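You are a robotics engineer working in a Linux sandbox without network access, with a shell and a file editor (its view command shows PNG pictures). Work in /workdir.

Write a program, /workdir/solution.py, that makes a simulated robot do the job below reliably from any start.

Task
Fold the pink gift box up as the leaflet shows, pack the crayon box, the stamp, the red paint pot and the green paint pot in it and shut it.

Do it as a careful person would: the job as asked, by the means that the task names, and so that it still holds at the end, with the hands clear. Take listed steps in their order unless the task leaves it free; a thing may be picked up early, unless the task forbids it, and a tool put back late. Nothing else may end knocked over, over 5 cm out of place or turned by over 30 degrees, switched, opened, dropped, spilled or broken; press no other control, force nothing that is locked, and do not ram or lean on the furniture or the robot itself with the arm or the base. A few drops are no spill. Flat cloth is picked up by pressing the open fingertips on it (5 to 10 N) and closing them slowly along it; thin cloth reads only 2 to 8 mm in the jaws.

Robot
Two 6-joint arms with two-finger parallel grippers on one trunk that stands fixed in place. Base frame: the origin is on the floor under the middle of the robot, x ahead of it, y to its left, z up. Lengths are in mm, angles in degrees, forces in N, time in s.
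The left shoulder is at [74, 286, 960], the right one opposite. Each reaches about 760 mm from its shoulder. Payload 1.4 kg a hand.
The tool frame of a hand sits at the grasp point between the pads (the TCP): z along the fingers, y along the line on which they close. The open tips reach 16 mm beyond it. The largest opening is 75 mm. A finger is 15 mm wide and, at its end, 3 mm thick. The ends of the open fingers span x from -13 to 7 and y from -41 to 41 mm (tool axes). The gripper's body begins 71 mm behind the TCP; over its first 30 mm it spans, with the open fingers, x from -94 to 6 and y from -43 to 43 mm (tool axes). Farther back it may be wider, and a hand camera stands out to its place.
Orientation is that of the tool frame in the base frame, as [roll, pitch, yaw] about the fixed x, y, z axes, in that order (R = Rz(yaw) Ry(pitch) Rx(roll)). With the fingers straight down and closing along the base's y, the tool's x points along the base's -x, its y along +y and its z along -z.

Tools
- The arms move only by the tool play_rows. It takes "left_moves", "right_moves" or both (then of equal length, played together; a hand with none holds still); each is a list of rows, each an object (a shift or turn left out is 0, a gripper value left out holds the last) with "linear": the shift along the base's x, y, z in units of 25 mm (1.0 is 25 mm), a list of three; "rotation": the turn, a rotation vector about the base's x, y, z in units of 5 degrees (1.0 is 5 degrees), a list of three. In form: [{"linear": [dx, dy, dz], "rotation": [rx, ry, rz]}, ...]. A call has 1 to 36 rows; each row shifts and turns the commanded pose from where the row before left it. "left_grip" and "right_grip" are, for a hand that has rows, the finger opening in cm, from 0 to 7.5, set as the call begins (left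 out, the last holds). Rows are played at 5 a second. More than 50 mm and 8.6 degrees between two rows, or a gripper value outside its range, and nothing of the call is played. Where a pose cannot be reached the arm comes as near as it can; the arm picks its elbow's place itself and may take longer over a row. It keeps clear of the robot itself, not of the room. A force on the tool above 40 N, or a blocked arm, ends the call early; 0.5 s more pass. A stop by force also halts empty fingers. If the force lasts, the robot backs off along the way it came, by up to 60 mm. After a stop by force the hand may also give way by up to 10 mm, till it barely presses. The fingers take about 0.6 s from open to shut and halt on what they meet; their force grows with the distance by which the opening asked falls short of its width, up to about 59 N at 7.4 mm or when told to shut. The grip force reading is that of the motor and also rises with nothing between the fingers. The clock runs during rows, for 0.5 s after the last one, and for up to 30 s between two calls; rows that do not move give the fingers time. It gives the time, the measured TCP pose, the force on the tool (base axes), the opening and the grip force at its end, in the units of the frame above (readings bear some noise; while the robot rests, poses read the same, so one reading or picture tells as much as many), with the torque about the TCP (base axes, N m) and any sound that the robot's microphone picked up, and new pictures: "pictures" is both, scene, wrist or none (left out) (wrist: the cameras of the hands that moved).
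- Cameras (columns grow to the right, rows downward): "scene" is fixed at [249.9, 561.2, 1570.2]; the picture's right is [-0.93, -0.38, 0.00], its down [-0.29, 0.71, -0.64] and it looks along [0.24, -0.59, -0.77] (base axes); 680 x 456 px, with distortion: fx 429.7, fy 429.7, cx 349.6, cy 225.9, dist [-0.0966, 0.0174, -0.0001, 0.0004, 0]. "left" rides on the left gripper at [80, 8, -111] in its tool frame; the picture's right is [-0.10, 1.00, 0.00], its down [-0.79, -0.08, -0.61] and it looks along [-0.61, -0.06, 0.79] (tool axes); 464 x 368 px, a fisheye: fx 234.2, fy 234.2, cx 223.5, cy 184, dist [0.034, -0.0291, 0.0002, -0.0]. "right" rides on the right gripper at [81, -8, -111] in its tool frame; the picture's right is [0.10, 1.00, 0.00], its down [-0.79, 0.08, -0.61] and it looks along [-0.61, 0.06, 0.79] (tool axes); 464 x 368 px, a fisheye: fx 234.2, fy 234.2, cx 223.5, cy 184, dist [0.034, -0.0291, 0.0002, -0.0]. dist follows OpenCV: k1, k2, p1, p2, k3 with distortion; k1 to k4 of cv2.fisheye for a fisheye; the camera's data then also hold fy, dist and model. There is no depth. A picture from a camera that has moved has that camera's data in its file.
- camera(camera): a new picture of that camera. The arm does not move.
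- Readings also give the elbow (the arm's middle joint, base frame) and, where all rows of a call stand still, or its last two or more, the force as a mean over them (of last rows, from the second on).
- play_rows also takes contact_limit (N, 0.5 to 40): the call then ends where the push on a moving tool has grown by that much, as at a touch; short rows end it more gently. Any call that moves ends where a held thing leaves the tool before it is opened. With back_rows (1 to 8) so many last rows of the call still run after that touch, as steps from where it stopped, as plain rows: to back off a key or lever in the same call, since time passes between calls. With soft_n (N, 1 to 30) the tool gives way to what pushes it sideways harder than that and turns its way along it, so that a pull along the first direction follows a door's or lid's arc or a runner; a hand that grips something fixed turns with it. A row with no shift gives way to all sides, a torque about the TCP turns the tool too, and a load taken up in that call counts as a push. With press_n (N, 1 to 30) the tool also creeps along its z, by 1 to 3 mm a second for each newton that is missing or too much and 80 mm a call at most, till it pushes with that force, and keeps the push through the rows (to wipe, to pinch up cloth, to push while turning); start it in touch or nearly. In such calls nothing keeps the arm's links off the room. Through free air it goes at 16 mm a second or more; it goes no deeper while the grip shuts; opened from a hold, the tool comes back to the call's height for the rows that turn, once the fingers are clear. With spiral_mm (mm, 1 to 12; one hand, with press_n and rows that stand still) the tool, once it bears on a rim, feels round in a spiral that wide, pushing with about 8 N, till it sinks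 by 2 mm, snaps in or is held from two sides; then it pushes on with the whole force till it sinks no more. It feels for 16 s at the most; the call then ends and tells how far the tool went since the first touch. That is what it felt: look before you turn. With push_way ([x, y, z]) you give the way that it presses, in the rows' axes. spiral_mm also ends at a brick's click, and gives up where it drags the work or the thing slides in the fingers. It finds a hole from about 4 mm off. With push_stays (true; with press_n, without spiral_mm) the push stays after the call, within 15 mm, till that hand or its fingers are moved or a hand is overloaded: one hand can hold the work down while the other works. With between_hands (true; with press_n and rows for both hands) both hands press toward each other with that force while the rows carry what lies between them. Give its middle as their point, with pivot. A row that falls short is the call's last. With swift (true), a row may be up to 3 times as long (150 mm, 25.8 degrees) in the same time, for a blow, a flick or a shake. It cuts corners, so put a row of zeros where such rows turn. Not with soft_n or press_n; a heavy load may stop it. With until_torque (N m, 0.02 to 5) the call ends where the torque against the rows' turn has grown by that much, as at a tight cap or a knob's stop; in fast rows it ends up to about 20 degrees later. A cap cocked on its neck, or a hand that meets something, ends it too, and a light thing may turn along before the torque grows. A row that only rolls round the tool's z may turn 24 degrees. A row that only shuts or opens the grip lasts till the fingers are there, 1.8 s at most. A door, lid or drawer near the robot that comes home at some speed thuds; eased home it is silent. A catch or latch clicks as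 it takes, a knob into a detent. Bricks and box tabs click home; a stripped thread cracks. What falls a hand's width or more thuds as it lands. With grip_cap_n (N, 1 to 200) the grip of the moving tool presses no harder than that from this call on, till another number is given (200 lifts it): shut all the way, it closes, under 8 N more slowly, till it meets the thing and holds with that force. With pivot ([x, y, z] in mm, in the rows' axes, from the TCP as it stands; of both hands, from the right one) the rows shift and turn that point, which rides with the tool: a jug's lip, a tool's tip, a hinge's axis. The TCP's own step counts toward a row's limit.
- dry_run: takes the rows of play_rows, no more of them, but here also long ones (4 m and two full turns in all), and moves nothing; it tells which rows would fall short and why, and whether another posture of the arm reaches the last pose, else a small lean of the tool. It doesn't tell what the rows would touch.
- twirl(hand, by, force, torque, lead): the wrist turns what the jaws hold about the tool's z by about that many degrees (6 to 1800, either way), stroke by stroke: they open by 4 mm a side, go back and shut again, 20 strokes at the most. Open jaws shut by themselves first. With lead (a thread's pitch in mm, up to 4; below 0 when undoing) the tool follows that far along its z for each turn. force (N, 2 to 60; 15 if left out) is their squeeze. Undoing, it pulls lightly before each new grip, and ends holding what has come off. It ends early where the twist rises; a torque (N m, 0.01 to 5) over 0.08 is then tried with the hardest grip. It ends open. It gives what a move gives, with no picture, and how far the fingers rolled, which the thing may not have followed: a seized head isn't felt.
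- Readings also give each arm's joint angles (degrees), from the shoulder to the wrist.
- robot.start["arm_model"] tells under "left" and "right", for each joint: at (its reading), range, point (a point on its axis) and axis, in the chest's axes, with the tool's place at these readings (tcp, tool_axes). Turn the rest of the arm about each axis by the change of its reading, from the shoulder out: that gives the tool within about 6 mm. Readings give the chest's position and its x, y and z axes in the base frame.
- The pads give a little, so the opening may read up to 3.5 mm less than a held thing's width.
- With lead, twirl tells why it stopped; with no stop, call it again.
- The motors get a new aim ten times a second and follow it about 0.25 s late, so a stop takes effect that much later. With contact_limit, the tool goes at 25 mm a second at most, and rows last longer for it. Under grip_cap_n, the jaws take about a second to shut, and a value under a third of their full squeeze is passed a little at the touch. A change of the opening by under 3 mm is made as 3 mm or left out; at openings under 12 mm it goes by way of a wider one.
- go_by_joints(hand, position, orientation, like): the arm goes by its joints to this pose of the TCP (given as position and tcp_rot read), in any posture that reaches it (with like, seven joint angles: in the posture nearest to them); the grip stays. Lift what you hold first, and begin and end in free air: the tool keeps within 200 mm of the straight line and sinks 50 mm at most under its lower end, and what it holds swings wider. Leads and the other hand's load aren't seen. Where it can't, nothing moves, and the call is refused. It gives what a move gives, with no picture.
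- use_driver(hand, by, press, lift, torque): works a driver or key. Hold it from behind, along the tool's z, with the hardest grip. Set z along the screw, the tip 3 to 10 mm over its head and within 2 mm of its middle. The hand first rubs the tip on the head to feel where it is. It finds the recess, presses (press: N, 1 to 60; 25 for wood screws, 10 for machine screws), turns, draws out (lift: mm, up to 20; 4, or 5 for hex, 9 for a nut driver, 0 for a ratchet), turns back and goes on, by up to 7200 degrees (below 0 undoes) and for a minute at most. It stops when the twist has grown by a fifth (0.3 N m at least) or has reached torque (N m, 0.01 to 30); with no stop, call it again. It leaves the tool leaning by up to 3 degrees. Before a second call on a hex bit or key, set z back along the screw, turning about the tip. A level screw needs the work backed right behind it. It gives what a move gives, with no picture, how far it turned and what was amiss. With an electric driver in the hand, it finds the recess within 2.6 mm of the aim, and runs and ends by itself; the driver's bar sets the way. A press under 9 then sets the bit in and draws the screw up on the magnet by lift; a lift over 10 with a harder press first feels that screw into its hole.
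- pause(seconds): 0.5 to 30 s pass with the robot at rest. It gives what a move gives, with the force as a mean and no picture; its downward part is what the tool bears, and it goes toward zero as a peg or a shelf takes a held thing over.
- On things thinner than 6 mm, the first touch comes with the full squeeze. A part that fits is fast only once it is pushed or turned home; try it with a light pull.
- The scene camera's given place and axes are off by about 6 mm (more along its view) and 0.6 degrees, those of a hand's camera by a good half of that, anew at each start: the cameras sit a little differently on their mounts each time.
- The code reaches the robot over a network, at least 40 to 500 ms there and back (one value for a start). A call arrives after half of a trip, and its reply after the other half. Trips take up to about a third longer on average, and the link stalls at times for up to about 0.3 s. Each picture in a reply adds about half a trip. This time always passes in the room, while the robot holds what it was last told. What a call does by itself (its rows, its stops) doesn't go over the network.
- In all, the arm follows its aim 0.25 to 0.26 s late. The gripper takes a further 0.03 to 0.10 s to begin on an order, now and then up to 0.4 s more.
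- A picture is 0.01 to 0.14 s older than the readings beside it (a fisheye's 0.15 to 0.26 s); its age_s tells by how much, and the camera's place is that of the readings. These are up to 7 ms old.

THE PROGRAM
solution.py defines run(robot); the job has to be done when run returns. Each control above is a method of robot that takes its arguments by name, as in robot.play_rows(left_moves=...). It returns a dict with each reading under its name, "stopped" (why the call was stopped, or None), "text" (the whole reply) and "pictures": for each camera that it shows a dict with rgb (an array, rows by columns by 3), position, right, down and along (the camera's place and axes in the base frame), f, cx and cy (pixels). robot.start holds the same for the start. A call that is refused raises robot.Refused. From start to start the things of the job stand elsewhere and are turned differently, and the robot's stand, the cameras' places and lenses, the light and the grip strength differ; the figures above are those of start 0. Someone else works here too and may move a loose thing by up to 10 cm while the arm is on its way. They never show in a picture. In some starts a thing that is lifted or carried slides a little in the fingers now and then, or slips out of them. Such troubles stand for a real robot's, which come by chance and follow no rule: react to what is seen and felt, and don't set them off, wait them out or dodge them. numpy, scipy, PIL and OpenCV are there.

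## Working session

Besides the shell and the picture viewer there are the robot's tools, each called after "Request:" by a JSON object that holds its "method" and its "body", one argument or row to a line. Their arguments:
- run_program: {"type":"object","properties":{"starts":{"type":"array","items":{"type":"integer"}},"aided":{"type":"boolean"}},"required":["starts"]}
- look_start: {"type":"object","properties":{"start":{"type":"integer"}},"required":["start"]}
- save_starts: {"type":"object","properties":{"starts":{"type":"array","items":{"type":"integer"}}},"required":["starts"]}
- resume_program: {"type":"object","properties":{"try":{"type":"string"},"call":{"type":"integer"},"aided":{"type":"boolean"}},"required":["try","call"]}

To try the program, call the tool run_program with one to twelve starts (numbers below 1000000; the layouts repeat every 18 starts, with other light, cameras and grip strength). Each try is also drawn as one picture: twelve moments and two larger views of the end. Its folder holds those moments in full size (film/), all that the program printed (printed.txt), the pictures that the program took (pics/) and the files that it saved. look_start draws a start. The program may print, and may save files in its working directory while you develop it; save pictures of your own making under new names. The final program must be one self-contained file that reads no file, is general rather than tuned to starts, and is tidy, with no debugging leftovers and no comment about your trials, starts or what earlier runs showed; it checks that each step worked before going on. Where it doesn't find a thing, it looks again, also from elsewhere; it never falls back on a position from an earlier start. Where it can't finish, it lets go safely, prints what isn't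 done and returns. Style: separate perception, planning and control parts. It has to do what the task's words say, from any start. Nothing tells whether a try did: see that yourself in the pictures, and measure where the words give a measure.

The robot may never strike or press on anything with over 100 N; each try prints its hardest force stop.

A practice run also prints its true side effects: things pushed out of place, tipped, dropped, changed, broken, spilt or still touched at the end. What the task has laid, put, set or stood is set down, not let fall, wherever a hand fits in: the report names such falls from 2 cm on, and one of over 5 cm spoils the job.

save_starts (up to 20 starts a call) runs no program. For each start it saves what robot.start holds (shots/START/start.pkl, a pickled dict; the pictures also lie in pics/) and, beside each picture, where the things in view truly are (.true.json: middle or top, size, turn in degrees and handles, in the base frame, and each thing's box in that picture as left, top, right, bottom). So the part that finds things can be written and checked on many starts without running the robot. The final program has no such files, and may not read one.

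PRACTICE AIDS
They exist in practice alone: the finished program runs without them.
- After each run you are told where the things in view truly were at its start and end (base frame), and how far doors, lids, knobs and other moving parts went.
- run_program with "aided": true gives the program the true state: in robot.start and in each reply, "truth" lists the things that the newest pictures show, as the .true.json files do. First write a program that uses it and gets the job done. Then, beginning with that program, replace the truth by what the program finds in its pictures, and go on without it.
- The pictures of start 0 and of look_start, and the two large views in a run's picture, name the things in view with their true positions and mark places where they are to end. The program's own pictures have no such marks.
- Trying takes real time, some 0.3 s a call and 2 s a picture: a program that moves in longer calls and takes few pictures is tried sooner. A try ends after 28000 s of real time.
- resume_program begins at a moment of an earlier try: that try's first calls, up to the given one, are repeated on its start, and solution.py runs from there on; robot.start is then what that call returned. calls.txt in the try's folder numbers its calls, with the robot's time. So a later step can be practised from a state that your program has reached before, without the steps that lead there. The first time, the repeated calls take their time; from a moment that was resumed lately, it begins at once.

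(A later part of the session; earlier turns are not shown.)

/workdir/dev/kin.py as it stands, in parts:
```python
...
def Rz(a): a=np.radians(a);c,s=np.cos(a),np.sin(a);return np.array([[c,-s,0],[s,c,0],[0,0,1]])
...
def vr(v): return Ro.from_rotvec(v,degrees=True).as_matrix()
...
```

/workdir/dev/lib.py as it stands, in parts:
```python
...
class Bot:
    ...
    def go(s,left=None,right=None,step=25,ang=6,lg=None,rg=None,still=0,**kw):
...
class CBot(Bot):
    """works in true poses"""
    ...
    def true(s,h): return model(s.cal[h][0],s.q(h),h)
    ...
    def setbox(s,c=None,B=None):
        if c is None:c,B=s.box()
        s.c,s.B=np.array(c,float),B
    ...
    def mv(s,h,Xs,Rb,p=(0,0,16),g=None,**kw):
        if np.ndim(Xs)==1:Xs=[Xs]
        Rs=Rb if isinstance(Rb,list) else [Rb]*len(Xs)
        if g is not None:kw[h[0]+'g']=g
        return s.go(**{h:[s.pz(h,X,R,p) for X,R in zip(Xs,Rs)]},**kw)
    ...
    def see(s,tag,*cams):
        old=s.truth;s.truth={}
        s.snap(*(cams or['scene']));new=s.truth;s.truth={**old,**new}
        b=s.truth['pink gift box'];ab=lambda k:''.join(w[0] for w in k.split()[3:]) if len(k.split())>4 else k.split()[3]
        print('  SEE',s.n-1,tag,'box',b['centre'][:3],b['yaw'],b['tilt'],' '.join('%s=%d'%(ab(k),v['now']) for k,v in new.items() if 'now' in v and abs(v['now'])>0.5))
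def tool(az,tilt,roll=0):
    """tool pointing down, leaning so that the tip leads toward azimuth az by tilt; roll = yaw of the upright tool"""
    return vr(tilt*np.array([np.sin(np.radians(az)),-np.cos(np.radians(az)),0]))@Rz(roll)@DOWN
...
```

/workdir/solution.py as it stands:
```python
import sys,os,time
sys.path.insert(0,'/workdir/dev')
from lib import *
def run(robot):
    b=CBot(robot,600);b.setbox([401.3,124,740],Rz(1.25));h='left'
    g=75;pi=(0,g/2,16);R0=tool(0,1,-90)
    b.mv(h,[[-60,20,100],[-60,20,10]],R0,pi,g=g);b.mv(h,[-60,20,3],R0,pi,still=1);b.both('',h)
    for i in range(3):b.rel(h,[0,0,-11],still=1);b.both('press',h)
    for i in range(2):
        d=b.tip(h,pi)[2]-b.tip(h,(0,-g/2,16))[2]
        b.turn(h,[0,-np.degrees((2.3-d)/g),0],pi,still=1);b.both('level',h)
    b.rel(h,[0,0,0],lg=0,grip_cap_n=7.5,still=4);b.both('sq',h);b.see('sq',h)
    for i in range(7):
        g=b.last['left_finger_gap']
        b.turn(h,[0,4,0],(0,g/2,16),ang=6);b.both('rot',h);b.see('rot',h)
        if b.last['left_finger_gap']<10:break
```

```bash
cd /workdir/dev; cat kin.py cam.py lib.py
```

```text
import numpy as np
from scipy.spatial.transform import Rotation as Ro
def Rx(a): a=np.radians(a);c,s=np.cos(a),np.sin(a);return np.array([[1,0,0],[0,c,-s],[0,s,c]])
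def Ry(a): a=np.radians(a);c,s=np.cos(a),np.sin(a);return np.array([[c,0,s],[0,1,0],[-s,0,c]])
def Rz(a): a=np.radians(a);c,s=np.cos(a),np.sin(a);return np.array([[c,-s,0],[s,c,0],[0,0,1]])
def rpy2R(r): return Rz(r[2])@Ry(r[1])@Rx(r[0])
def R2rpy(R): return Ro.from_matrix(R).as_euler('xyz',degrees=True)
def rv(R): return Ro.from_matrix(R).as_rotvec(degrees=True)
def vr(v): return Ro.from_rotvec(v,degrees=True).as_matrix()
def unit(v): v=np.array(v,float);return v/np.linalg.norm(v)
LO=np.array([-148,-88,2,-88,2,-118.]);HI=np.array([173,118,175,88,178,118.])
def chain(q,side):
    s=1 if side=='left' else -1
    R=Rz(-s*q[0]);P=np.array([60,300*s,960.])+R@[20,0,0];pts=[P]
    R=R@Ry(q[1]);P=P+R@[0,0,264];pts.append(P)
    R=R@Ry(q[2]);P=P+R@[-60,0,245];pts.append(P)
    R=R@Ry(q[3]);P=P+R@[0,0,74];pts.append(P)
    R=R@Rx(-s*(q[4]-90))@Rz(-s*q[5]);P=P+R@[44,0,166.3];pts.append(P)
    return pts,R
def fk(q,side):
    p,R=chain(q,side);return p[-1],R
def ik(P,R,side):
    s=1 if side=='left' else -1
    W=np.array(P)-R@[44,0,166.3]-[60,300*s,960]
    h=np.degrees(np.arctan2(W[1],W[0]));M=Rz(-h)@R;W=Rz(-h)@W
    z=M[:,2];b=-np.degrees(np.arcsin(np.clip(z[1],-1,1)));pit=np.degrees(np.arctan2(z[0],z[2]))%360
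    if pit>330: pit-=360
    N=(Ry(pit)@Rx(b)).T@M;roll=np.degrees(np.arctan2(N[1,0],N[0,0]))
    J=W-Ry(pit)@[0,0,74]-[20,0,0];d=np.hypot(J[0],J[2]);L2=np.hypot(245,60)
    c=(d*d-264**2-L2**2)/(2*264*L2)
    if abs(c)>1: return None
    e=np.arccos(c);a=np.degrees(np.arctan2(J[0],J[2])-np.arctan2(L2*np.sin(e),264+L2*np.cos(e)))
    q3=np.degrees(e)+13.76
    return np.array([-s*h,a,q3,pit-a-q3,90-s*b,-s*roll])
def margin(P,R,side):
    q=ik(P,R,side)
    if q is None: return -99
    return min((q-LO).min(),(HI-q).min(),q[2]-25,trunk(P,R))
HANDPTS=np.array([[80,0,-111,22],[-75,25,-86,22],[-75,-25,-86,22],[-10,40,-75,22],[-10,-40,-75,22],[-44,0,-130,35],[-44,0,-170,45],[0,0,0,12]])
def trunk(P,R):
    X=np.array(P)+HANDPTS[:,:3]@R.T
    d=np.maximum(np.maximum([-65,-430,780]-X,X-[160,430,852]),0)
    return (np.linalg.norm(d,axis=1)-HANDPTS[:,3]).min()
def frame(z,y):
    z=unit(z);y=unit(np.array(y)-z*(z@y));return np.column_stack([np.cross(y,z),y,z])
DOWN=frame([0,0,-1],[0,1,0])
import numpy as np,cv2
from kin import *
class Cam:
    def __init__(s,p):
        s.p=p;s.rgb=p['rgb'];s.P=np.array(p['position'],float)
        U,_,V=np.linalg.svd(np.column_stack([p['right'],p['down'],p['along']]));s.R=U@V
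        s.fish=p['model']=='fisheye';s.k=np.array(p['dist']);s.f=np.array([p['f'],p['fy']]);s.c=np.array([p['cx'],p['cy']])
    def pix(s,X):
        k=s.k
        if s.fish:
            r=np.hypot(X[...,0],X[...,1])+1e-9;t=np.arctan2(r,X[...,2]);t2=t*t
            d=t*(1+t2*(k[0]+t2*(k[1]+t2*(k[2]+t2*k[3]))));d=np.where(t>1.45,9,d)
            return X[...,:2]*(d/r)[...,None]*s.f+s.c
        z=np.maximum(X[...,2],1e-3);x=X[...,0]/z;y=X[...,1]/z;r=np.minimum(x*x+y*y,2.0)
        g=1+r*(k[0]+r*(k[1]+r*k[4]))
        return np.stack([x*g+2*k[2]*x*y+k[3]*(r+2*x*x),y*g+k[2]*(r+2*y*y)+2*k[3]*x*y],-1)*s.f+s.c
    def proj(s,X): return s.pix((np.asarray(X,float)-s.P)@s.R)
    def ray(s,uv):
        uv=np.asarray(uv,float).reshape(-1,2);K=np.array([[s.f[0],0,s.c[0]],[0,s.f[1],s.c[1]],[0,0,1]])
        if s.fish:
            m=(uv-s.c)/s.f;d=np.hypot(m[:,0],m[:,1])+1e-9;t=d.copy();k=s.k
            for _ in range(12): t2=t*t;t=np.minimum(d/(1+t2*(k[0]+t2*(k[1]+t2*(k[2]+t2*k[3])))),1.5)
            v=np.column_stack([m/d[:,None]*np.sin(t)[:,None],np.cos(t)])
        else:
            m=cv2.undistortPoints(uv[:,None],K,s.k)[:,0];v=np.column_stack([m,np.ones(len(m))]);v/=np.linalg.norm(v,axis=1)[:,None]
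        return v@s.R.T
    def hit(s,uv,z):
        v=s.ray(uv);return s.P+v*((z-s.P[2])/v[:,2])[:,None]
    def flat(s,c,B,xs,ys,z):
        X,Y=np.meshgrid(xs,ys,indexing='ij');W=np.stack([X,Y,np.full(X.shape,z)],-1)@B.T+c
        uv=s.proj(W).astype(np.float32);return cv2.remap(s.rgb,uv[...,0],uv[...,1],cv2.INTER_CUBIC)
import numpy as np,cv2,pickle
from kin import *
np.set_printoptions(precision=1,suppress=True,linewidth=160)
class Bot:
    def __init__(s,robot,total=1200):
        watchdog(total);s.r=robot;s.last=robot.start;s.cmd={};s.n=0;s.truth={}
        for h in('left','right'): s.cmd[h]=s.pose(h)
        s.note(robot.start)
    def pose(s,h): return np.array(s.last[h+'_position']),rpy2R(s.last[h+'_tcp_rot'])
    def q(s,h): a=s.last[h+'_joint angles'];return np.array(a[:2]+a[3:])
    def note(s,r):
        Bot.beat=time.time()
        if 'left_position' in r: s.last=r
        t=r.get('truth')
        if t:
            for x in (t['things'] if isinstance(t,dict) else t): s.truth[x['name']]=x
    def rows(s,h,way,n):
        P,R=s.cmd[h];out=[]
        for (P1,R1),k in zip(way,n):
            d=(np.array(P1)-P)/k;w=rv(R1@R.T)/k
            out+=[{'linear':(d/25).tolist(),'rotation':(w/5).tolist()}]*k
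            P,R=np.array(P1,float),R1
        return out
    def go(s,left=None,right=None,step=25,ang=6,lg=None,rg=None,still=0,**kw):
        W={h:(w if isinstance(w,list) else [w]) for h,w in(('left',left),('right',right)) if w is not None}
        m=max(len(w) for w in W.values());n=[1]*m
        for h,w in W.items():
            w+= [w[-1]]*(m-len(w))
            P,R=s.cmd[h]
            for i,(P1,R1) in enumerate(w):
                n[i]=max(n[i],int(np.ceil(max(np.linalg.norm(np.array(P1)-P)/step,np.linalg.norm(rv(R1@R.T))/ang))));P,R=np.array(P1),R1
        for h,w in W.items():
            for P1,R1 in w:
                if margin(P1,R1,h)<0: print('UNREACHABLE',h,np.array(P1),ik(P1,R1,h))
        rows={h:s.rows(h,w,n)+[{'linear':[0,0,0]}]*still for h,w in W.items()}
        N=sum(n)+still
        for i in range(0,N,36):
            a={h+'_moves':r[i:i+36] for h,r in rows.items()}
            if lg is not None:a['left_grip']=lg/10
            if rg is not None:a['right_grip']=rg/10
            r=s.r.play_rows(**a,**kw);s.note(r)
            if r['stopped'] or 'out of reach' in r['text']:
                print('STOP',r['stopped'],[l for l in r['text'].split('\n') if 'reach' in l])
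                for h in W:s.cmd[h]=s.pose(h)
                return r
        for h,w in W.items():s.cmd[h]=(np.array(w[-1][0],float),w[-1][1])
        return r
    def show(s,tag='',hs=('left','right')):
        for h in hs:
            P,R=s.pose(h);C,CR=s.cmd[h]
            print(tag,h[0],'t%.1f'%s.last['t'],'P',P,'err',P-C,rv(R@CR.T),'F',np.array(s.last[h+'_ft_force']),'gap',s.last[h+'_finger_gap'],'q',s.q(h))
    def snap(s,*cams,tag=''):
        out={}
        for c in cams:
            r=s.r.camera(camera=c);s.note(r);out[c]=r['pictures'][c]
        pickle.dump({'pics':out,'last':{k:v for k,v in s.last.items() if k!='pictures'},'truth':dict(s.truth)},open('snap%03d%s.pkl'%(s.n,tag),'wb'));s.n+=1
        return out
    def box(s):
        b=s.truth['pink gift box'];c=np.array(b['centre']);c[2]=740
        return c,Rz(b['yaw']-180)
    def angles(s,tag=''):
        b=s.truth['pink gift box']
        print(tag,'box',b['centre'],b['yaw'],b['tilt'],{k[14:]:v['now'] for k,v in s.truth.items() if 'now' in v})
import threading,time,os,sys
def watchdog(total=1500,idle=200):
    t0=time.time()
    def w():
        while True:
            time.sleep(2)
            if time.time()-t0>total or time.time()-Bot.beat>idle:
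                print('WATCHDOG',flush=True);import faulthandler;faulthandler.dump_traceback(sys.stderr)
                import _thread;_thread.interrupt_main();time.sleep(20);os._exit(3)
    Bot.beat=time.time();threading.Thread(target=w,daemon=True).start()
from calib import *
class CBot(Bot):
    """works in true poses"""
    def __init__(s,robot,total=1200,cal='/workdir/dev/cal11.pkl'):
        super().__init__(robot,total);s.cal=pickle.load(open(cal,'rb'));s.bias={h:np.zeros(3) for h in s.cal}
    def true(s,h): return model(s.cal[h][0],s.q(h),h)
    def aim(s,h,P,R):
        C,CR=np.array(P,float),R
        for _ in range(3):
            q=ik(C,CR,h)
            if q is None: break
            T,TR=model(s.cal[h][0],q,h);C=C+(P-T);CR=R@TR.T@CR
        return C,CR
    def setbox(s,c=None,B=None):
        if c is None:c,B=s.box()
        s.c,s.B=np.array(c,float),B
    def tip(s,h,p=(0,0,16)):
        P,R=s.true(h);return s.B.T@(P+R@np.array(p,float)-s.c)
    def pz(s,h,X,Rb,p=(0,0,16)):
        R=s.B@Rb;return s.aim(h,s.c+s.B@np.array(X,float)-R@np.array(p,float),R)
    def mv(s,h,Xs,Rb,p=(0,0,16),g=None,**kw):
        if np.ndim(Xs)==1:Xs=[Xs]
        Rs=Rb if isinstance(Rb,list) else [Rb]*len(Xs)
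        if g is not None:kw[h[0]+'g']=g
        return s.go(**{h:[s.pz(h,X,R,p) for X,R in zip(Xs,Rs)]},**kw)
    def st(s,tag,h,p=(0,0,16)):
        print(tag,h[0],'tip',s.tip(h,p),'err',s.B.T@(s.pose(h)[0]-s.cmd[h][0]),'F',s.B.T@np.array(s.last[h+'_ft_force']),'gap',s.last[h+'_finger_gap'])
    def see(s,tag,*cams):
        old=s.truth;s.truth={}
        s.snap(*(cams or['scene']));new=s.truth;s.truth={**old,**new}
        b=s.truth['pink gift box'];ab=lambda k:''.join(w[0] for w in k.split()[3:]) if len(k.split())>4 else k.split()[3]
        print('  SEE',s.n-1,tag,'box',b['centre'][:3],b['yaw'],b['tilt'],' '.join('%s=%d'%(ab(k),v['now']) for k,v in new.items() if 'now' in v and abs(v['now'])>0.5))
def tool(az,tilt,roll=0):
    """tool pointing down, leaning so that the tip leads toward azimuth az by tilt; roll = yaw of the upright tool"""
    return vr(tilt*np.array([np.sin(np.radians(az)),-np.cos(np.radians(az)),0]))@Rz(roll)@DOWN
def _press(s,h,n,shift=(0,0,0),rows=5,way=(0,0,-1),**kw):
    d=s.B@np.array(shift,float)/rows/25
    r=s.r.play_rows(**{h+'_moves':[{'linear':d.tolist()}]*rows},press_n=n,push_way=(s.B@np.array(way,float)).tolist(),**kw);s.note(r)
    print('   PRESS',r['stopped'],[l for l in r['text'].split('\n') if ':' not in l[:22]])
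    s.cmd[h]=s.pose(h);return r
CBot.press=_press
def _rel(s,h,ds,**kw):
    if np.ndim(ds)==1:ds=[ds]
    P,R=s.cmd[h];w=[]
    for d in ds:P=P+s.B@np.array(d,float);w.append((P,R))
    return s.go(**{h:w},**kw)
CBot.rel=_rel
def jac(q,h):
    P,R=fk(q,h);J=[]
    for i in range(6):
        d=np.zeros(6);d[i]=.01;P2,R2=fk(q+d,h);J.append(np.r_[(P2-P)/1000,np.radians(rv(R2@R.T))]/np.radians(.01))
    return np.array(J).T
def _tq(s,h):
    q=s.q(h);t=-jac(q,h).T@np.r_[s.last[h+'_ft_force'],s.last[h+'_torque']];qc=ik(*s.cmd[h],h)
    with np.printoptions(precision=2):print('   TQ',h[0],'tau',t,'dq',qc-q)
CBot.tq=_tq
def _both(s,tag,h):
    g=s.last[h+'_finger_gap']/2
    print(tag,'y+',s.tip(h,(0,g,16)),'y-',s.tip(h,(0,-g,16)),'F',s.B.T@np.array(s.last[h+'_ft_force']),'gap',2*g,'gf',s.last[h+'_gripper_force'])
CBot.both=_both
def _turn(s,h,w,p,d=(0,0,0),**kw):
    P,R=s.cmd[h];Q=vr(s.B@np.array(w,float));T=P+R@np.array(p,float)
    return s.go(**{h:(T+Q@(P-T)+s.B@np.array(d,float),Q@R)},**kw)
CBot.turn=_turn
```

```bash
cd /workdir/dev; cat fit.py calib.py mock.py mont.py
```

```text
import numpy as np,cv2
from cam import *
from scipy.ndimage import map_coordinates
TH=2.6
HALF=[(0,170.2),(30,170.2),(32,173.2),(63,173.2),(65,170.2),(81.5,170.2),(83.5,134),None,(89.5,130.4),(119.5,130.4),(129.5,112),(129.5,73.3),(131.8,73.3),(131.8,-73.3),(129.5,-73.3),(129.5,-106.5),(119.5,-125.3),(98,-125.3),None,
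 (95,-132.5),(104,-141.5),(118.8,-167),(118.8,-243),(82.5,-256),(82,-264.7),(77,-264.7),(65,-300.5),(0,-300.5)]
def outline(half=None,step=5):
    half=half or HALF;P=[];N=[]
    for sx in(1,-1):
        for a,b in zip(half[:-1],half[1:]):
            if a is None or b is None: continue
            a=np.array(a,float);b=np.array(b,float);L=np.linalg.norm(b-a)
            if L<9: continue
            t=(b-a)/L
            for u in np.linspace(3,L-3,max(1,int(L/step))):
                p=a+t*u;P.append([sx*p[0],p[1],TH]);N.append([-sx*t[1],t[0],0])
    return np.array(P),np.array(N)
def chroma(rgb):
    f=cv2.GaussianBlur(rgb.astype(np.float32),(0,0),.6)
    return f[...,0]-f[...,1],f.max(-1)
def samp(im,uv): return map_coordinates(im,[uv[...,1],uv[...,0]],order=1,mode='constant',cval=0)
def fit_flat(cam,c,B,spans=(25,14,8,4,3),half=None,wrot=0.02):
    """moves cam so that the outline fits"""
    P,N=outline(half);W=P@B.T+c;Nw=N@B.T;ch,val=chroma(cam.rgb)
    for sp in spans:
        # lower edge is the silhouette where the cut face is seen
        v=cam.P-W;Wk=W.copy();face=(v*Nw).sum(1)>0;Wk[face,2]-=TH*.5
        u=cam.proj(Wk);t=cam.proj(Wk+np.cross(Nw,[0,0,1]))-u;t/=np.linalg.norm(t,axis=1)[:,None]+1e-9
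        n=np.column_stack([t[:,1],-t[:,0]]);n*=np.sign(((cam.proj(Wk+Nw)-u)*n).sum(1))[:,None]
        s=np.arange(-sp-2,sp+2.01,.5);uv=u[:,None]+n[:,None]*s[None,:,None]
        C=samp(ch,uv);V=samp(val,uv)
        g=C[:,:-8]-C[:,8:];ok=(C[:,:-8]>15)&(C[:,8:]<5)&(V[:,8:]>60)
        g=np.where(ok,g,0);k=g.argmax(1);good=g.max(1)>25;i=np.arange(len(k))
        win=np.stack([C[i,k+j] for j in range(9)],1);fr=np.clip((win-win[:,8:])/(win[:,:1]-win[:,8:]+1e-6),0,1)
        d=s[k]+.5*(fr.sum(1)-.5);tg=u+n*d[:,None]
        for it in range(4):
            X=(Wk-cam.P)@cam.R;u0=cam.pix(X);r=((tg-u0)*n).sum(1);J=[]
            for a in np.eye(3):J.append(((cam.pix(X-a*.1)-u0)*n).sum(1)/.1)
            for a in np.eye(3):J.append(((cam.pix(X-np.cross(a,X)*np.radians(.02))-u0)*n).sum(1)/.02)
            J=np.array(J).T;w=good/(1+(r/max(.6,sp/5))**2)
            x=np.linalg.solve(J.T@(J*w[:,None])+np.diag([wrot*.1]*3+[wrot]*3)*sp,J.T@(w*r))
            cam.P=cam.P+cam.R@x[:3];cam.R=cam.R@vr(x[3:])
    return good.sum(),np.median(np.abs(r[good])) if good.any() else 9
import numpy as np,cv2
from fit import *
from scipy.optimize import least_squares
def mountR(h):
    s=1 if h=='left' else -1
    U,_,V=np.linalg.svd(np.array([[-.098*s,-.787,-.609],[.995,-.078*s,-.06*s],[0,-.612,.791]]));return U@V
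def mountP(h): return np.array([80,8 if h=='left' else -8,-111.])
TIP=np.array([6,39.,16.])
def tips(cam,h,gap):
    out=[];g=cam.rgb.max(-1).astype(np.float32)
    for sy in(-1,1):
        X=np.array([TIP[0],sy*(TIP[1]-37.5+gap/2),TIP[2]]);u=cam.pix((X-mountP(h))@mountR(h)).round().astype(int)
        x0,y0=u[0]-30,u[1]-22;roi=cv2.resize(g[y0:y0+56,x0:x0+60],None,fx=4,fy=4,interpolation=cv2.INTER_CUBIC)
        dark=np.percentile(roi[-30:],12);bg=np.median(roi[:60])
        if bg-dark<60:return None
        n,lab=cv2.connectedComponents((roi<(dark+bg)/2).astype(np.uint8));row=lab[-1][lab[-1]>0]
        if not len(row):return None
        ys,xs=np.nonzero(lab==np.bincount(row).argmax());top=ys.min()
        if top<4 or np.ptp(xs[ys<top+24])>50:return None
        out.append([x0+(xs[ys<top+10].mean()+.5)/4-.5,y0+(top+.5)/4-.5])
    return np.array(out)
def mount(cam,h,gap):
    t=tips(cam,h,gap)
    if t is None:return None
    X=np.array([[TIP[0],sy*(TIP[1]-37.5+gap/2),TIP[2]] for sy in(-1,1)])
    o=least_squares(lambda p:(cam.pix((X-p)@mountR(h))-t).ravel(),mountP(h))
    return o.x,np.abs(o.fun).max()
def grav(q,h):
    pts,R=chain(q,h);s=1 if h=='left' else -1;ax=Rz(-s*q[0])@[0,1,0]
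    a5=Rz(-s*q[0])@Ry(q[1]+q[2]+q[3])@[-s,0,0];a6=-s*R[:,2]
    M=[(1.5,(pts[0]+pts[1])/2,1),(1.0,(pts[1]+pts[2])/2,2),(.45,(pts[2]+pts[3])/2,3),(.4,pts[3]+R@[0,0,15],4),(.7,pts[3]+R@[12,0,75],5)]
    J=[(pts[0],ax),(pts[1],ax),(pts[2],ax),(pts[3],a5),(pts[3],a6)]
    return np.array([0]+[sum(np.cross(c-p,[0,0,-9.81e-3*m])@a for m,c,k in M if k>i) for i,(p,a) in enumerate(J)])
SIG=np.array([[1,1,1,3,3,3],[4,4,4,.5,.5,.5],[.01,.1,.2,.5,.5,.5],[.01,.01,.01,.2,.3,.3],[8,8,8,.6,.6,.6]])
def model(p,q,h,g=None):
    if g is None:g=grav(q,h)
    P,R=fk(q+p[0]+p[2]*g+p[3]*np.tanh(g/.05),h);P=P+R@p[1,:3];R=R@vr(p[1,3:])
    b0=np.array([60,300 if h=='left' else -300,900]);Q=vr(p[4,3:])
    return b0+Q@(P-b0)+p[4,:3],Q@R
def solve(obs,h):
    G=[grav(o[0],h) for o in obs]
    def res(x):
        p=x.reshape(5,6)*SIG;r=[]
        for (q,P2,R2),g in zip(obs,G):
            P,R=model(p,q,h,g);r+=list(P-P2)+list(4*rv(R@R2.T))
        return np.r_[r,x]
    o=least_squares(res,np.zeros(30),max_nfev=10)
    return o.x.reshape(5,6)*SIG,o.fun[:-30].reshape(-1,6)/[1,1,1,4,4,4]
import sys,os,pickle,json,importlib.util
sys.path.insert(0,'/workdir/dev')
from kin import *
class Mock:
    class Refused(Exception):pass
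    def __init__(s,i):
        s.start=pickle.load(open(f'/workdir/shots/{i}/start.pkl','rb'));T={}
        for c in['scene','left','right']:
            for t in json.load(open(f'/workdir/shots/{i}/pics/000_{c}.true.json'))['things']:T[t['name']]=t
        s.start['truth']=list(T.values());s.s=dict(s.start);s.s['text']='';s.n=0
    def out(s):
        s.n+=1
        if s.n>3000:raise SystemExit('too many calls')
        return dict(s.s)
    def put(s,h,P,R):
        q=ik(P,R,h)
        if margin(P,R,h)<0:print('   mock: unreachable',h,P.round(),None if q is None else q.round())
        s.s[h+'_position']=list(P);s.s[h+'_tcp_rot']=list(R2rpy(R))
        if q is not None:s.s[h+'_joint angles']=list(q[:2])+[0]+list(q[2:])
    def play_rows(s,**k):
        for h in('left','right'):
            rows=k.get(h+'_moves')
            if not rows:continue
            assert 1<=len(rows)<=36;json.dumps(k);n=len(rows)
            P=np.array(s.s[h+'_position']);R=rpy2R(s.s[h+'_tcp_rot'])
            for r in rows:
                d=25*np.array(r.get('linear',[0,0,0]));w=5*np.array(r.get('rotation',[0,0,0]))
                assert np.linalg.norm(d)<=50.01 and np.linalg.norm(w)<=8.61,(d,w)
                P=P+d;R=vr(w)@R;s.put(h,P,R)
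            if h+'_grip' in k:assert 0<=k[h+'_grip']<=7.5;s.s[h+'_finger_gap']=k[h+'_grip']*10
        s.s['t']+=n*.2+.5;return s.out()
    def camera(s,camera):return s.out()
    def pause(s,seconds):s.s['t']+=seconds;return s.out()
    def go_by_joints(s,hand,position,orientation,like=None):s.put(hand,np.array(position),rpy2R(orientation));return s.out()
if __name__=='__main__':
    sp=importlib.util.spec_from_file_location('sol','/workdir/solution.py');m=importlib.util.module_from_spec(sp);sp.loader.exec_module(m)
    os.makedirs('/tmp/mock',exist_ok=True);os.chdir('/tmp/mock');r=Mock(int(sys.argv[1])%18);m.run(r);print('MOCK DONE calls',r.n,'t',r.s['t'])
import sys,cv2,numpy as np
def mont(files,out='/tmp/m.png',cols=3,scale=1.0):
    ims=[cv2.imread(f) if isinstance(f,str) else f for f in files]
    ims=[cv2.resize(i,None,fx=scale,fy=scale,interpolation=cv2.INTER_CUBIC) for i in ims]
    H=max(i.shape[0] for i in ims);W=max(i.shape[1] for i in ims)
    cols=min(cols,len(ims));rows=-(-len(ims)//cols);M=np.zeros((H*rows,W*cols,3),np.uint8)
    for k,i in enumerate(ims):
        if isinstance(files[k],str): cv2.putText(i,files[k].split('/')[-1][:-4],(5,16),0,0.55,(0,255,255),2)
        M[k//cols*H:k//cols*H+i.shape[0],k%cols*W:k%cols*W+i.shape[1]]=i
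    cv2.imwrite(out,M)
if __name__=='__main__': mont(sys.argv[3:],cols=int(sys.argv[1]),scale=float(sys.argv[2]))
```

View /workdir/start0/pics/000_scene.png

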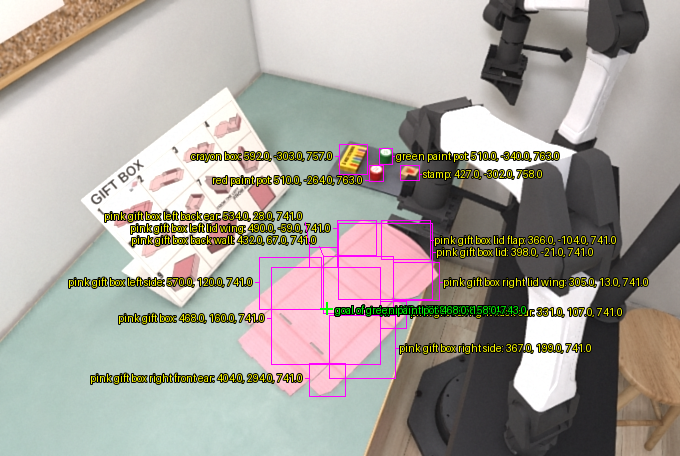

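```bash
cd /workdir; ls pics start0 start0/* shots/11 shots/11/pics runs/015_start11 runs/015_start11/*; python3 - <<'E'
import json
for i in range(18):
    T={}
    for c in['scene','left','right']:
        for t in json.load(open(f'shots/{i}/pics/000_{c}.true.json'))['things']:T[t['name']]=t
    b=T['pink gift box'];print(i,b['centre'],b['yaw'],[ (k,v.get('centre')) for k,v in T.items() if 'gift' not in k and ('board' in k or 'tray' in k or 'leaf' in k)])
print(json.dumps(T,indent=0)[:5000].replace('\n',' '))
E
```

```text
runs/015_start11/calls.txt
runs/015_start11/film.png
runs/015_start11/printed.txt
runs/015_start11/snap000.pkl
runs/015_start11/snap001.pkl
runs/015_start11/snap002.pkl
runs/015_start11/snap003.pkl
runs/015_start11/snap004.pkl
runs/015_start11/snap005.pkl
runs/015_start11/solution.py

pics:

runs/015_start11:
calls.txt
film
film.png
pics
printed.txt
snap000.pkl
snap001.pkl
snap002.pkl
snap003.pkl
snap004.pkl
snap005.pkl
solution.py

runs/015_start11/film:
00_0s.png
01_0s.png
02_6s.png
03_6s.png
04_11s.png
05_11s.png
06_19s.png
07_19s.png
08_25s.png
09_25s.png
10_29s.png
11_29s.png

runs/015_start11/pics:
000_left.json
000_left.png
000_right.json
000_right.png
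000_scene.json
000_scene.png
012_left.json
012_left.png
014_left.json
014_left.png
016_left.json
016_left.png
019_left.json
019_left.png
021_left.json
021_left.png
023_left.json
023_left.png

shots/11:
pics
start.pkl

shots/11/pics:
000_left.json
000_left.png
000_left.true.json
000_right.json
000_right.png
000_right.true.json
000_scene.json
000_scene.png
000_scene.true.json

start0:
pics

start0/pics:
000_left.json
000_left.png
000_right.json
000_right.png
000_scene.json
000_scene.png
0 [468.0, 160.0, 741.0] 159.0 []
1 [430.0, 256.0, 741.0] 161.0 [('goods board', [436.0, -185.0, 744.0])]
2 [439.0, 268.0, 741.0] -152.0 [('goods board', [433.0, -211.0, 744.0])]
3 [393.0, 248.0, 741.0] -153.0 [('goods board', [457.0, -204.0, 744.0])]
4 [477.0, 191.0, 741.0] -156.0 [('goods board', [464.0, -264.0, 744.0])]
5 [498.0, 237.0, 741.0] -171.0 [('goods board', [513.0, -189.0, 744.0])]
6 [399.0, 164.0, 741.0] -148.0 []
7 [362.0, 237.0, 741.0] 167.0 [('goods board', [401.0, -214.0, 744.0])]
8 [414.0, 241.0, 741.0] 179.0 [('goods board', [494.0, -211.0, 744.0])]
9 [484.0, 127.0, 741.0] 172.0 [('goods board', [424.0, -300.0, 744.0])]
10 [440.0, 271.0, 741.0] -161.0 [('goods board', [430.0, -160.0, 744.0])]
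11 [401.0, 124.0, 741.0] -179.0 [('goods board', [390.0, -311.0, 744.0])]
12 [440.0, 128.0, 741.0] 146.0 [('goods board', [486.0, -225.0, 744.0])]
13 [461.0, 213.0, 741.0] 175.0 [('goods board', [518.0, -207.0, 744.0])]
14 [497.0, 198.0, 741.0] -160.0 []
15 [438.0, 107.0, 741.0] 158.0 []
16 [441.0, 211.0, 741.0] 154.0 [('goods board', [476.0, -237.0, 744.0])]
17 [356.0, 318.0, 741.0] 180.0 [('goods board', [376.0, -143.0, 744.0])]
{ "pink gift box": { "name": "pink gift box", "centre": [ 356.0, 318.0, 741.0 ], "size": [ 173.0, 153.0, 3.0 ], "yaw": 180.0, "tilt": 0, "foot_top_z": [ 740.0, 743.0 ], "box": [ 378, 79, 467, 181 ] }, "crayon box": { "name": "crayon box", "centre": [ 461.0, -144.0, 757.0 ], "size": [ 95.0, 52.0, 18.0 ], "yaw": -88.0, "tilt": 0, "foot_top_z": [ 748.0, 766.0 ], "box": [ 147, 157, 209, 192 ] }, "pink gift box inside": { "name": "pink gift box inside", "top": [ 356.0, 317.0, 743.0 ], "size": [ 146.0, 116.0 ], "yaw": 180.0 }, "stamp": { "name": "stamp", "centre": [ 296.0, -142.0, 758.0 ], "size": [ 40.0, 40.0, 21.0 ], "yaw": -97.0, "tilt": 0, "foot_top_z": [ 748.0, 769.0 ], "box": [ 159, 49, 196, 87 ] }, "red paint pot": { "name": "red paint pot", "centre": [ 379.0, -105.0, 763.0 ], "size": [ 38.0, 38.0, 31.0 ], "yaw": -111.0, "tilt": 0, "foot_top_z": [ 748.0, 779.0 ], "box": [ 189, 115, 218, 147 ] }, "green paint pot": { "name": "green paint pot", "centre": [ 378.0, -181.0, 763.0 ], "size": [ 38.0, 38.0, 31.0 ], "yaw": -71.0, "tilt": 0, "foot_top_z": [ 748.0, 779.0 ], "box": [ 134, 111, 166, 145 ] }, "pink gift box back wall": { "name": "pink gift box back wall", "centre": [ 356.0, 219.0, 741.0 ], "moves": "turns", "axis": [ -1.0, 0.0, 0.0 ], "pivot": [ 356.0, 242.0, 741.0 ], "now": -0.0, "shut_open": [ 90.0, 0.0 ], "box": [ 360, 74, 428, 176 ] },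 "pink gift box lid": { "name": "pink gift box lid", "centre": [ 356.0, 125.0, 741.0 ], "moves": "turns", "axis": [ -1.0, 0.0, 0.0 ], "pivot": [ 356.0, 197.0, 741.0 ], "now": 0.0, "shut_open": [ 90.0, 0.0 ], "box": [ 294, 61, 410, 173 ] }, "goods board": { "name": "goods board", "centre": [ 376.0, -143.0, 744.0 ], "size": [ 160.0, 260.0, 8.0 ], "yaw": -91.0, "tilt": 0, "foot_top_z": [ 740.0, 748.0 ], "box": [ 107, 25, 247, 196 ] }, "pink gift box right back ear": { "name": "pink gift box right back ear", "centre": [ 247.0, 220.0, 741.0 ], "handles": [ [ 252.0, 201.0, 741.0 ] ], "moves": "turns", "axis": [ -1.0, 0.0, 0.0 ], "pivot": [ 247.0, 245.0, 741.0 ], "now": 0.0, "shut_open": [ 90.0, 0.0 ], "box": [ 393, 55, 431, 93 ] }, "pink gift box right lid wing": { "name": "pink gift box right lid wing", "centre": [ 257.0, 122.0, 741.0 ], "handles": [ [ 245.0, 112.0, 741.0 ] ], "moves": "turns", "axis": [ 0.0, 1.0, 0.0 ], "pivot": [ 274.0, 125.0, 741.0 ], "now": 0.0, "shut_open": [ 90.0, 0.0 ], "box": [ 324, 40, 399, 86 ] }, "pink gift box lid flap": { "name": "pink gift box lid flap", "centre": [ 356.0, 36.0, 741.0 ], "handles": [ [ 356.0, 25.0, 741.0 ] ], "moves": "turns", "axis": [ -1.0, 0.0, 0.0 ], "pivot": [ 356.0, 54.0, 741.0 ], "now": 0.0, "shut_open": [ 90.0, 0.0 ], "box": [ 277, 63, 332, 164 ] }, "pink gift box left back ear": { "name": "pink gift box left back ear", "centre": [ 465.0, 220.0, 741.0 ], "handles": [ [ 456.0, 200.0, 741.0 ] ], "moves": "turns", "axis": [ -1.0, 0.0, 0.0 ], "pivot": [ 466.0, 245.0, 741.0 ], "now": 0.0, "shut_open": [ 90.0, 0.0 ], "box": [ 362, 174, 388, 193 ] }, "pink gift box left lid wing": { "name": "pink gift box left lid wing", "centre": [ 455.0, 122.0, 741.0 ], "handles": [ [ 467.0, 112.0, 741.0 ] ], "moves": "turns", "axis": [ 0.0,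 -1.0, 0.0 ], "pivot": [ 438.0, 125.0, 741.0 ], "now": 0.0, "shut_open": [ 90.0, 0.0 ], "box": [ 304, 165, 368, 186 ] }, "pink gift box right side": { "name": "pink gift box right side", "centre": [ 247.0, 318.0, 741.0 ], "moves": "turns", "axis": [ 0.0, 1.0, 0.0 ], "pivot": [ 270.0, 318.0, 741.0 ], "now": 0.0, "shut_open": [ 90.0, 0.0 ], "box": [ 412, 62, 470, 115 ] }, "pink gift box left side": { "name": "pink gift box left side", "centre": [ 466.0, 318.0, 741.0 ], "moves": "turns", "axis": [ 0.0, -1.0, 0.0 ], "pivot": [ 443.0, 318.0, 741.0 ], "now": 0.0, "shut_open": [ 90.0, 0.0 ], "box": [ 379, 175, 431, 197 ] } }
```

```bash
cd /workdir; cat runs/015_start11/printed.txt; cat runs/015_start11/calls.txt | cut -c1-200 | tail -22; cat runs/012_start11/solution.py; cat runs/012_start11/printed.txt | head -40
```

```text
 y+ [-60.   18.9   3.9] y- [-135.    18.8    2.5] F [ 0.3 -0.3  1.4] gap 75.0 gf 0.1
press y+ [-59.6  18.8   3.5] y- [-134.3   18.7    2. ] F [-3.   0.3 10. ] gap 74.8 gf 0.0
press y+ [-59.3  18.8   2.1] y- [-133.7   18.7    0.1] F [-6.4  0.9 17.9] gap 74.4 gf 0.1
press y+ [-59.7  18.9   0.8] y- [-134.4   18.9   -1.9] F [-7.5  0.8 26.3] gap 74.8 gf 0.1
level y+ [-59.1  18.4   1.1] y- [-133.9   18.4   -1.7] F [-7.8  1.2 26.9] gap 74.8 gf 0.1
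level y+ [-59.2  19.    1. ] y- [-133.5   18.9   -1.3] F [-7.8 -0.5 24.1] gap 74.4 gf 0.0
sq y+ [-58.   18.5   1.5] y- [-129.6   18.5   -0.8] F [-6.2 -1.2 24.9] gap 71.6 gf 6.3
  SEE 0 sq box [402.0, 124.0, 741.0] -179.0 0 
rot y+ [-58.4  18.9   1.5] y- [-129.5   18.7    3.3] F [-5.8 -4.4 24. ] gap 71.2 gf 5.3
  SEE 1 rot box [402.0, 124.0, 741.0] -179.0 0 rs=5
rot y+ [-58.1  18.2   1.5] y- [-128.6   18.1    8.6] F [-6.5 -0.5 19.7] gap 70.8 gf 3.4
  SEE 2 rot box [403.0, 124.0, 741.0] -179.0 0 rs=12
rot y+ [-61.1  16.7   1.6] y- [-109.5   16.1    9.2] F [ 1.8 -2.  17.4] gap 49.0 gf 0.0
  SEE 3 rot box [399.0, 124.0, 741.0] -178.0 0 
rot y+ [-67.5  14.7   1.8] y- [-90.6  14.5   6.6] F [-2.   2.8 16.6] gap 23.6 gf 0.1
  SEE 4 rot box [395.0, 123.0, 741.0] -178.0 0 
rot y+ [-75.   14.9   2.4] y- [-75.   14.9   2.4] F [-0.1  1.7 12.2] gap 0.0 gf 3.0
  SEE 5 rot box [390.0, 123.0, 741.0] -177.0 0 
1 4.5 s play_rows
2 5.8 s play_rows
3 7.1 s play_rows
4 8.3 s play_rows
5 9.6 s play_rows
6 10.9 s play_rows
7 12.2 s play_rows
8 18.8 s play_rows
9 19.2 s camera
10 20.5 s play_rows
11 20.8 s camera
12 22.1 s play_rows
13 22.4 s camera
14 24.6 s play_rows
15 25.0 s camera
16 26.2 s play_rows
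17 26.6 s camera
18 27.9 s play_rows
19 28.2 s camera
import sys,os,time
sys.path.insert(0,'/workdir/dev')
from lib import *
def run(robot):
    b=CBot(robot,600);b.setbox([402,124.3,740],Rz(1.25))
    b.rel('right',[0,0,-10])
    p=(0,-37.5,16);RL=tool(0,12,-90)
    b.mv('left',[-135,45,20],RL,p,g=75)
    b.mv('left',[-136,45,1],RL,p,still=1);b.st('','left',p)
    b.rel('left',[[10,0,0],[15,-4,0]],step=5);b.st('push','left',p)
    b.rel('left',[0,0,22],step=11);b.st('lift','left',p);b.see('up','left')
    b.mv('left',[-146,45,20],RL,p);b.see('rel','left');b.setbox()
    # pinch
    g=62;pi=(0,g/2,16);R0=tool(180,2.5,-90)
    b.mv('left',[-73,50,15],R0,pi,g=g);b.mv('left',[-73,50,3],R0,pi,still=1);b.st('','left',pi)
    b.mv('left',[-73,50,-3],R0,pi,still=1);b.st('in','left',pi);b.st('out','left',(0,-g/2,16))
    b.rel('right',[0,0,70])
    b.rel('left',[0,0,0],lg=54,still=2);g=b.last['left_finger_gap'];b.st('in','left',(0,g/2,16));b.st('out','left',(0,-g/2,16));print(b.last['left_gripper_force']);b.see('sq','left')
    pi=(0,27,16)
    b.mv('left',[-77,50,-3],tool(180,18,-90),pi,g=49,ang=6);g=b.last['left_finger_gap'];b.st('in','left',(0,g/2,16));b.st('out','left',(0,-g/2,16));b.see('rot','left')
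    b.see('rot','right')
 l tip [-134.1   44.8    3.4] err [1.4 0.2 3.2] F [-0.7 -0.6  2.2] gap 74.8
push l tip [-130.    48.     1.4] err [-17.    6.9  -2.2] F [-4.8  1.8  4. ] gap 74.8
lift l tip [-115.7   37.4   20.6] err [-3.6 -2.3 -1.9] F [-0.7 -0.8 -1.4] gap 74.8
  SEE 0 up box [403.0, 125.0, 741.0] -179.0 0 rs=1
  SEE 1 rel box [403.0, 126.0, 741.0] -179.0 0 rs=1
 l tip [-71.8  49.5   5.9] err [ 1.2 -0.9  2.6] F [-0.2 -0.8  1.9] gap 61.6
in l tip [-71.4  49.3   3.7] err [ 1.5 -0.9  6.4] F [-2.3  1.1  4.6] gap 61.6
out l tip [-133.4   49.2    5.5] err [ 1.5 -0.9  6.4] F [-2.3  1.1  4.6] gap 61.6
in l tip [-74.5  48.8   3.6] err [ 2.7 -1.3  6.5] F [-0.2 -2.1  5.3] gap 53.6
out l tip [-128.1   48.8    5.1] err [ 2.7 -1.3  6.5] F [-0.2 -2.1  5.3] gap 53.6
0.0
  SEE 2 sq box [403.0, 126.0, 741.0] -179.0 0 rs=1
STOP None ['left hand out of reach, approached as far as the arm can: row 1 (row 1: the arm would meet the other arm; short by 1.0 mm and 3.0 degrees)']
in l tip [-75.7  49.    3.7] err [0. 0. 0.] F [-2.2  0.9  3.7] gap 49.4
out l tip [-125.    48.8    6.9] err [0. 0. 0.] F [-2.2  0.9  3.7] gap 49.4
  SEE 3 rot box [402.0, 126.0, 741.0] -179.0 0 rs=1
  SEE 4 rot box [402.0, 126.0, 741.0] -179.0 0 rs=1
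```

```bash
cd /workdir; python3 dev/mont.py 3 1.0 runs/015_start11/pics/012_left.png runs/015_start11/pics/016_left.png runs/015_start11/pics/019_left.png runs/015_start11/film/06_19s.png runs/015_start11/film/08_25s.png runs/015_start11/film/11_29s.png
```

```text
(no output)
```

View /tmp/m.png

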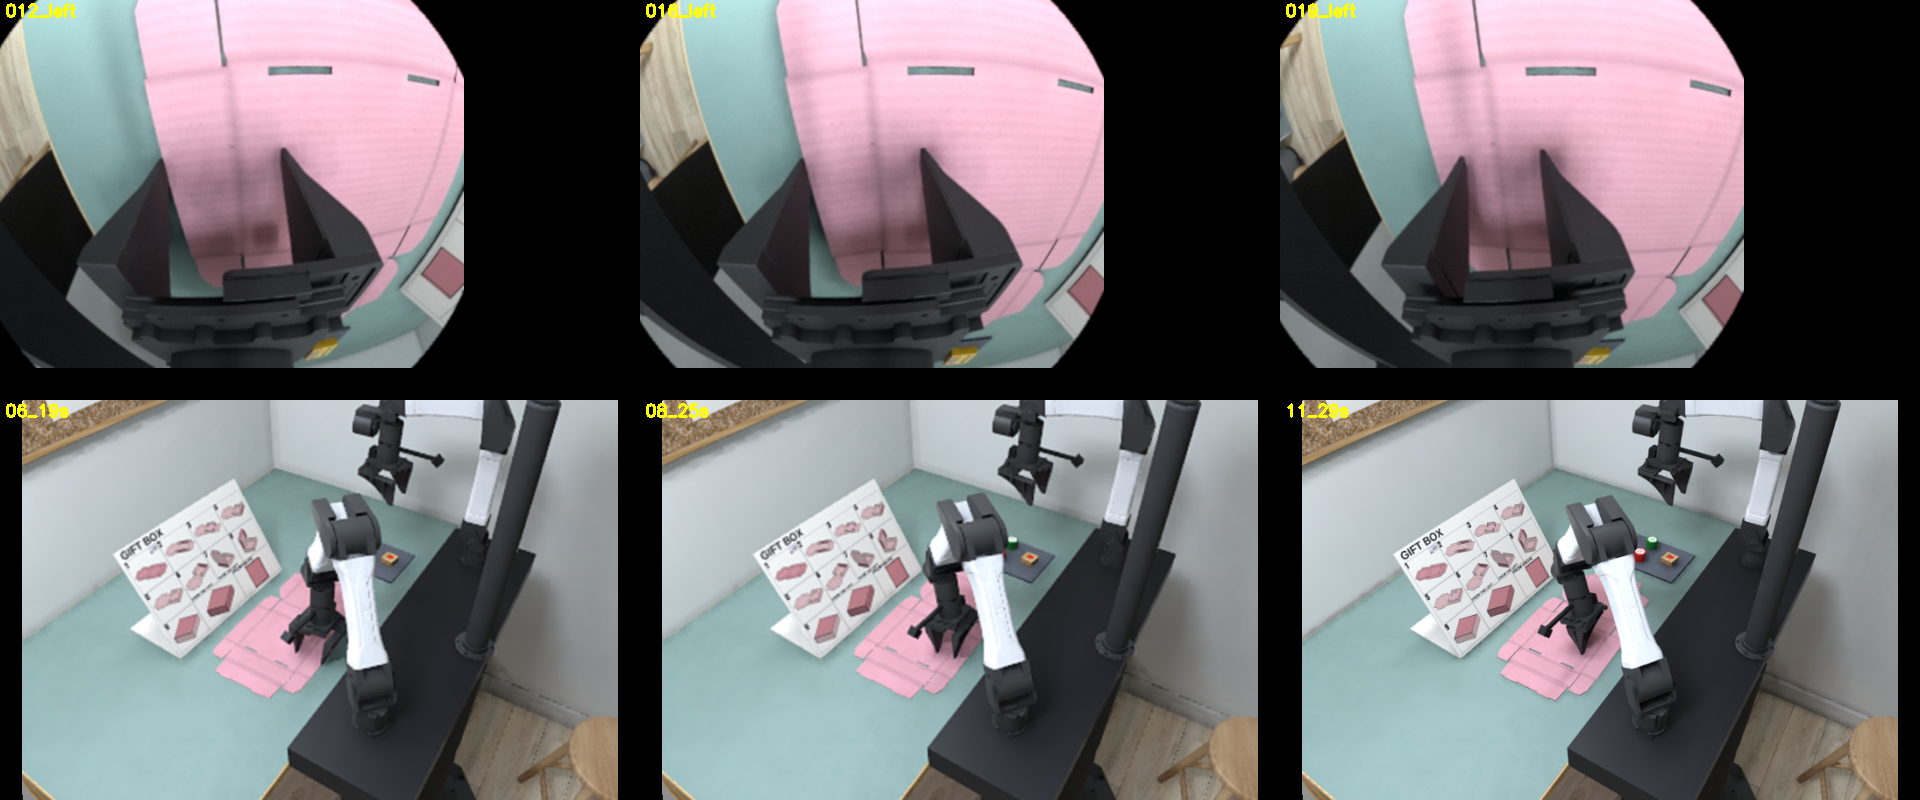

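```bash
cd /workdir; cat >> dev/lib.py <<'E'
def _arc(s,h,w,p,n,d=(0,0,0),**kw):
    """turn by w about tool point p in n rows, shifting it by d"""
    P,R=s.cmd[h];T=P+R@np.array(p,float);way=[]
    for i in range(1,n+1):
        Q=vr(s.B@np.array(w,float)*i/n);way.append((T+Q@(P-T)+s.B@np.array(d,float)*i/n,Q@R))
    return s.go(**{h:way},ang=8.5,step=49,**kw)
CBot.arc=_arc
E
cat > solution.py <<'E'
import sys,os,time
sys.path.insert(0,'/workdir/dev')
from lib import *
def run(robot):
    b=CBot(robot,600);b.setbox([401.3,124,740],Rz(1.25));h='left'
    g=75;pi=(0,g/2,16);R0=tool(0,1,-90)
    b.mv(h,[[-60,20,100],[-60,20,10]],R0,pi,g=g);b.mv(h,[-60,20,3],R0,pi,still=1);b.both('',h)
    b.rel(h,[0,0,-36],still=1,step=12);b.both('press',h)
    b.rel(h,[0,0,0],lg=0,grip_cap_n=14,still=2);b.both('sq',h);b.see('sq',h)
    g=b.last['left_finger_gap']
    b.arc(h,[0,24,0],(0,g/2,16),6,d=(0,0,-8));b.both('rot',h);b.see('rot',h)
    for i in range(4):
        g=b.last['left_finger_gap']
        if g<10:break
        b.arc(h,[0,8,0],(0,g/2,16),2);b.both('rot',h);b.see('rot',h)
    b.rel(h,[0,0,0],lg=75,still=3);b.both('open',h);b.see('open',h,'scene')
E
timeout 60 python3 dev/mock.py 11 | tail -5
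```

```text
rot y+ [-94.7  16.6 -37.2] y- [-94.7  16.6 -37.2] F [-0.2 -0.4  0. ] gap 0.0 gf 0.1
  SEE 1 rot box [401.0, 124.0, 741.0] -179.0 0 
open y+ [-60.1  17.1 -51.7] y- [-129.3   16.1  -22.8] F [-0.2 -0.4  0. ] gap 75.0 gf 0.1
  SEE 2 open box [401.0, 124.0, 741.0] -179.0 0 
MOCK DONE calls 10 t 10.600000000000001
```

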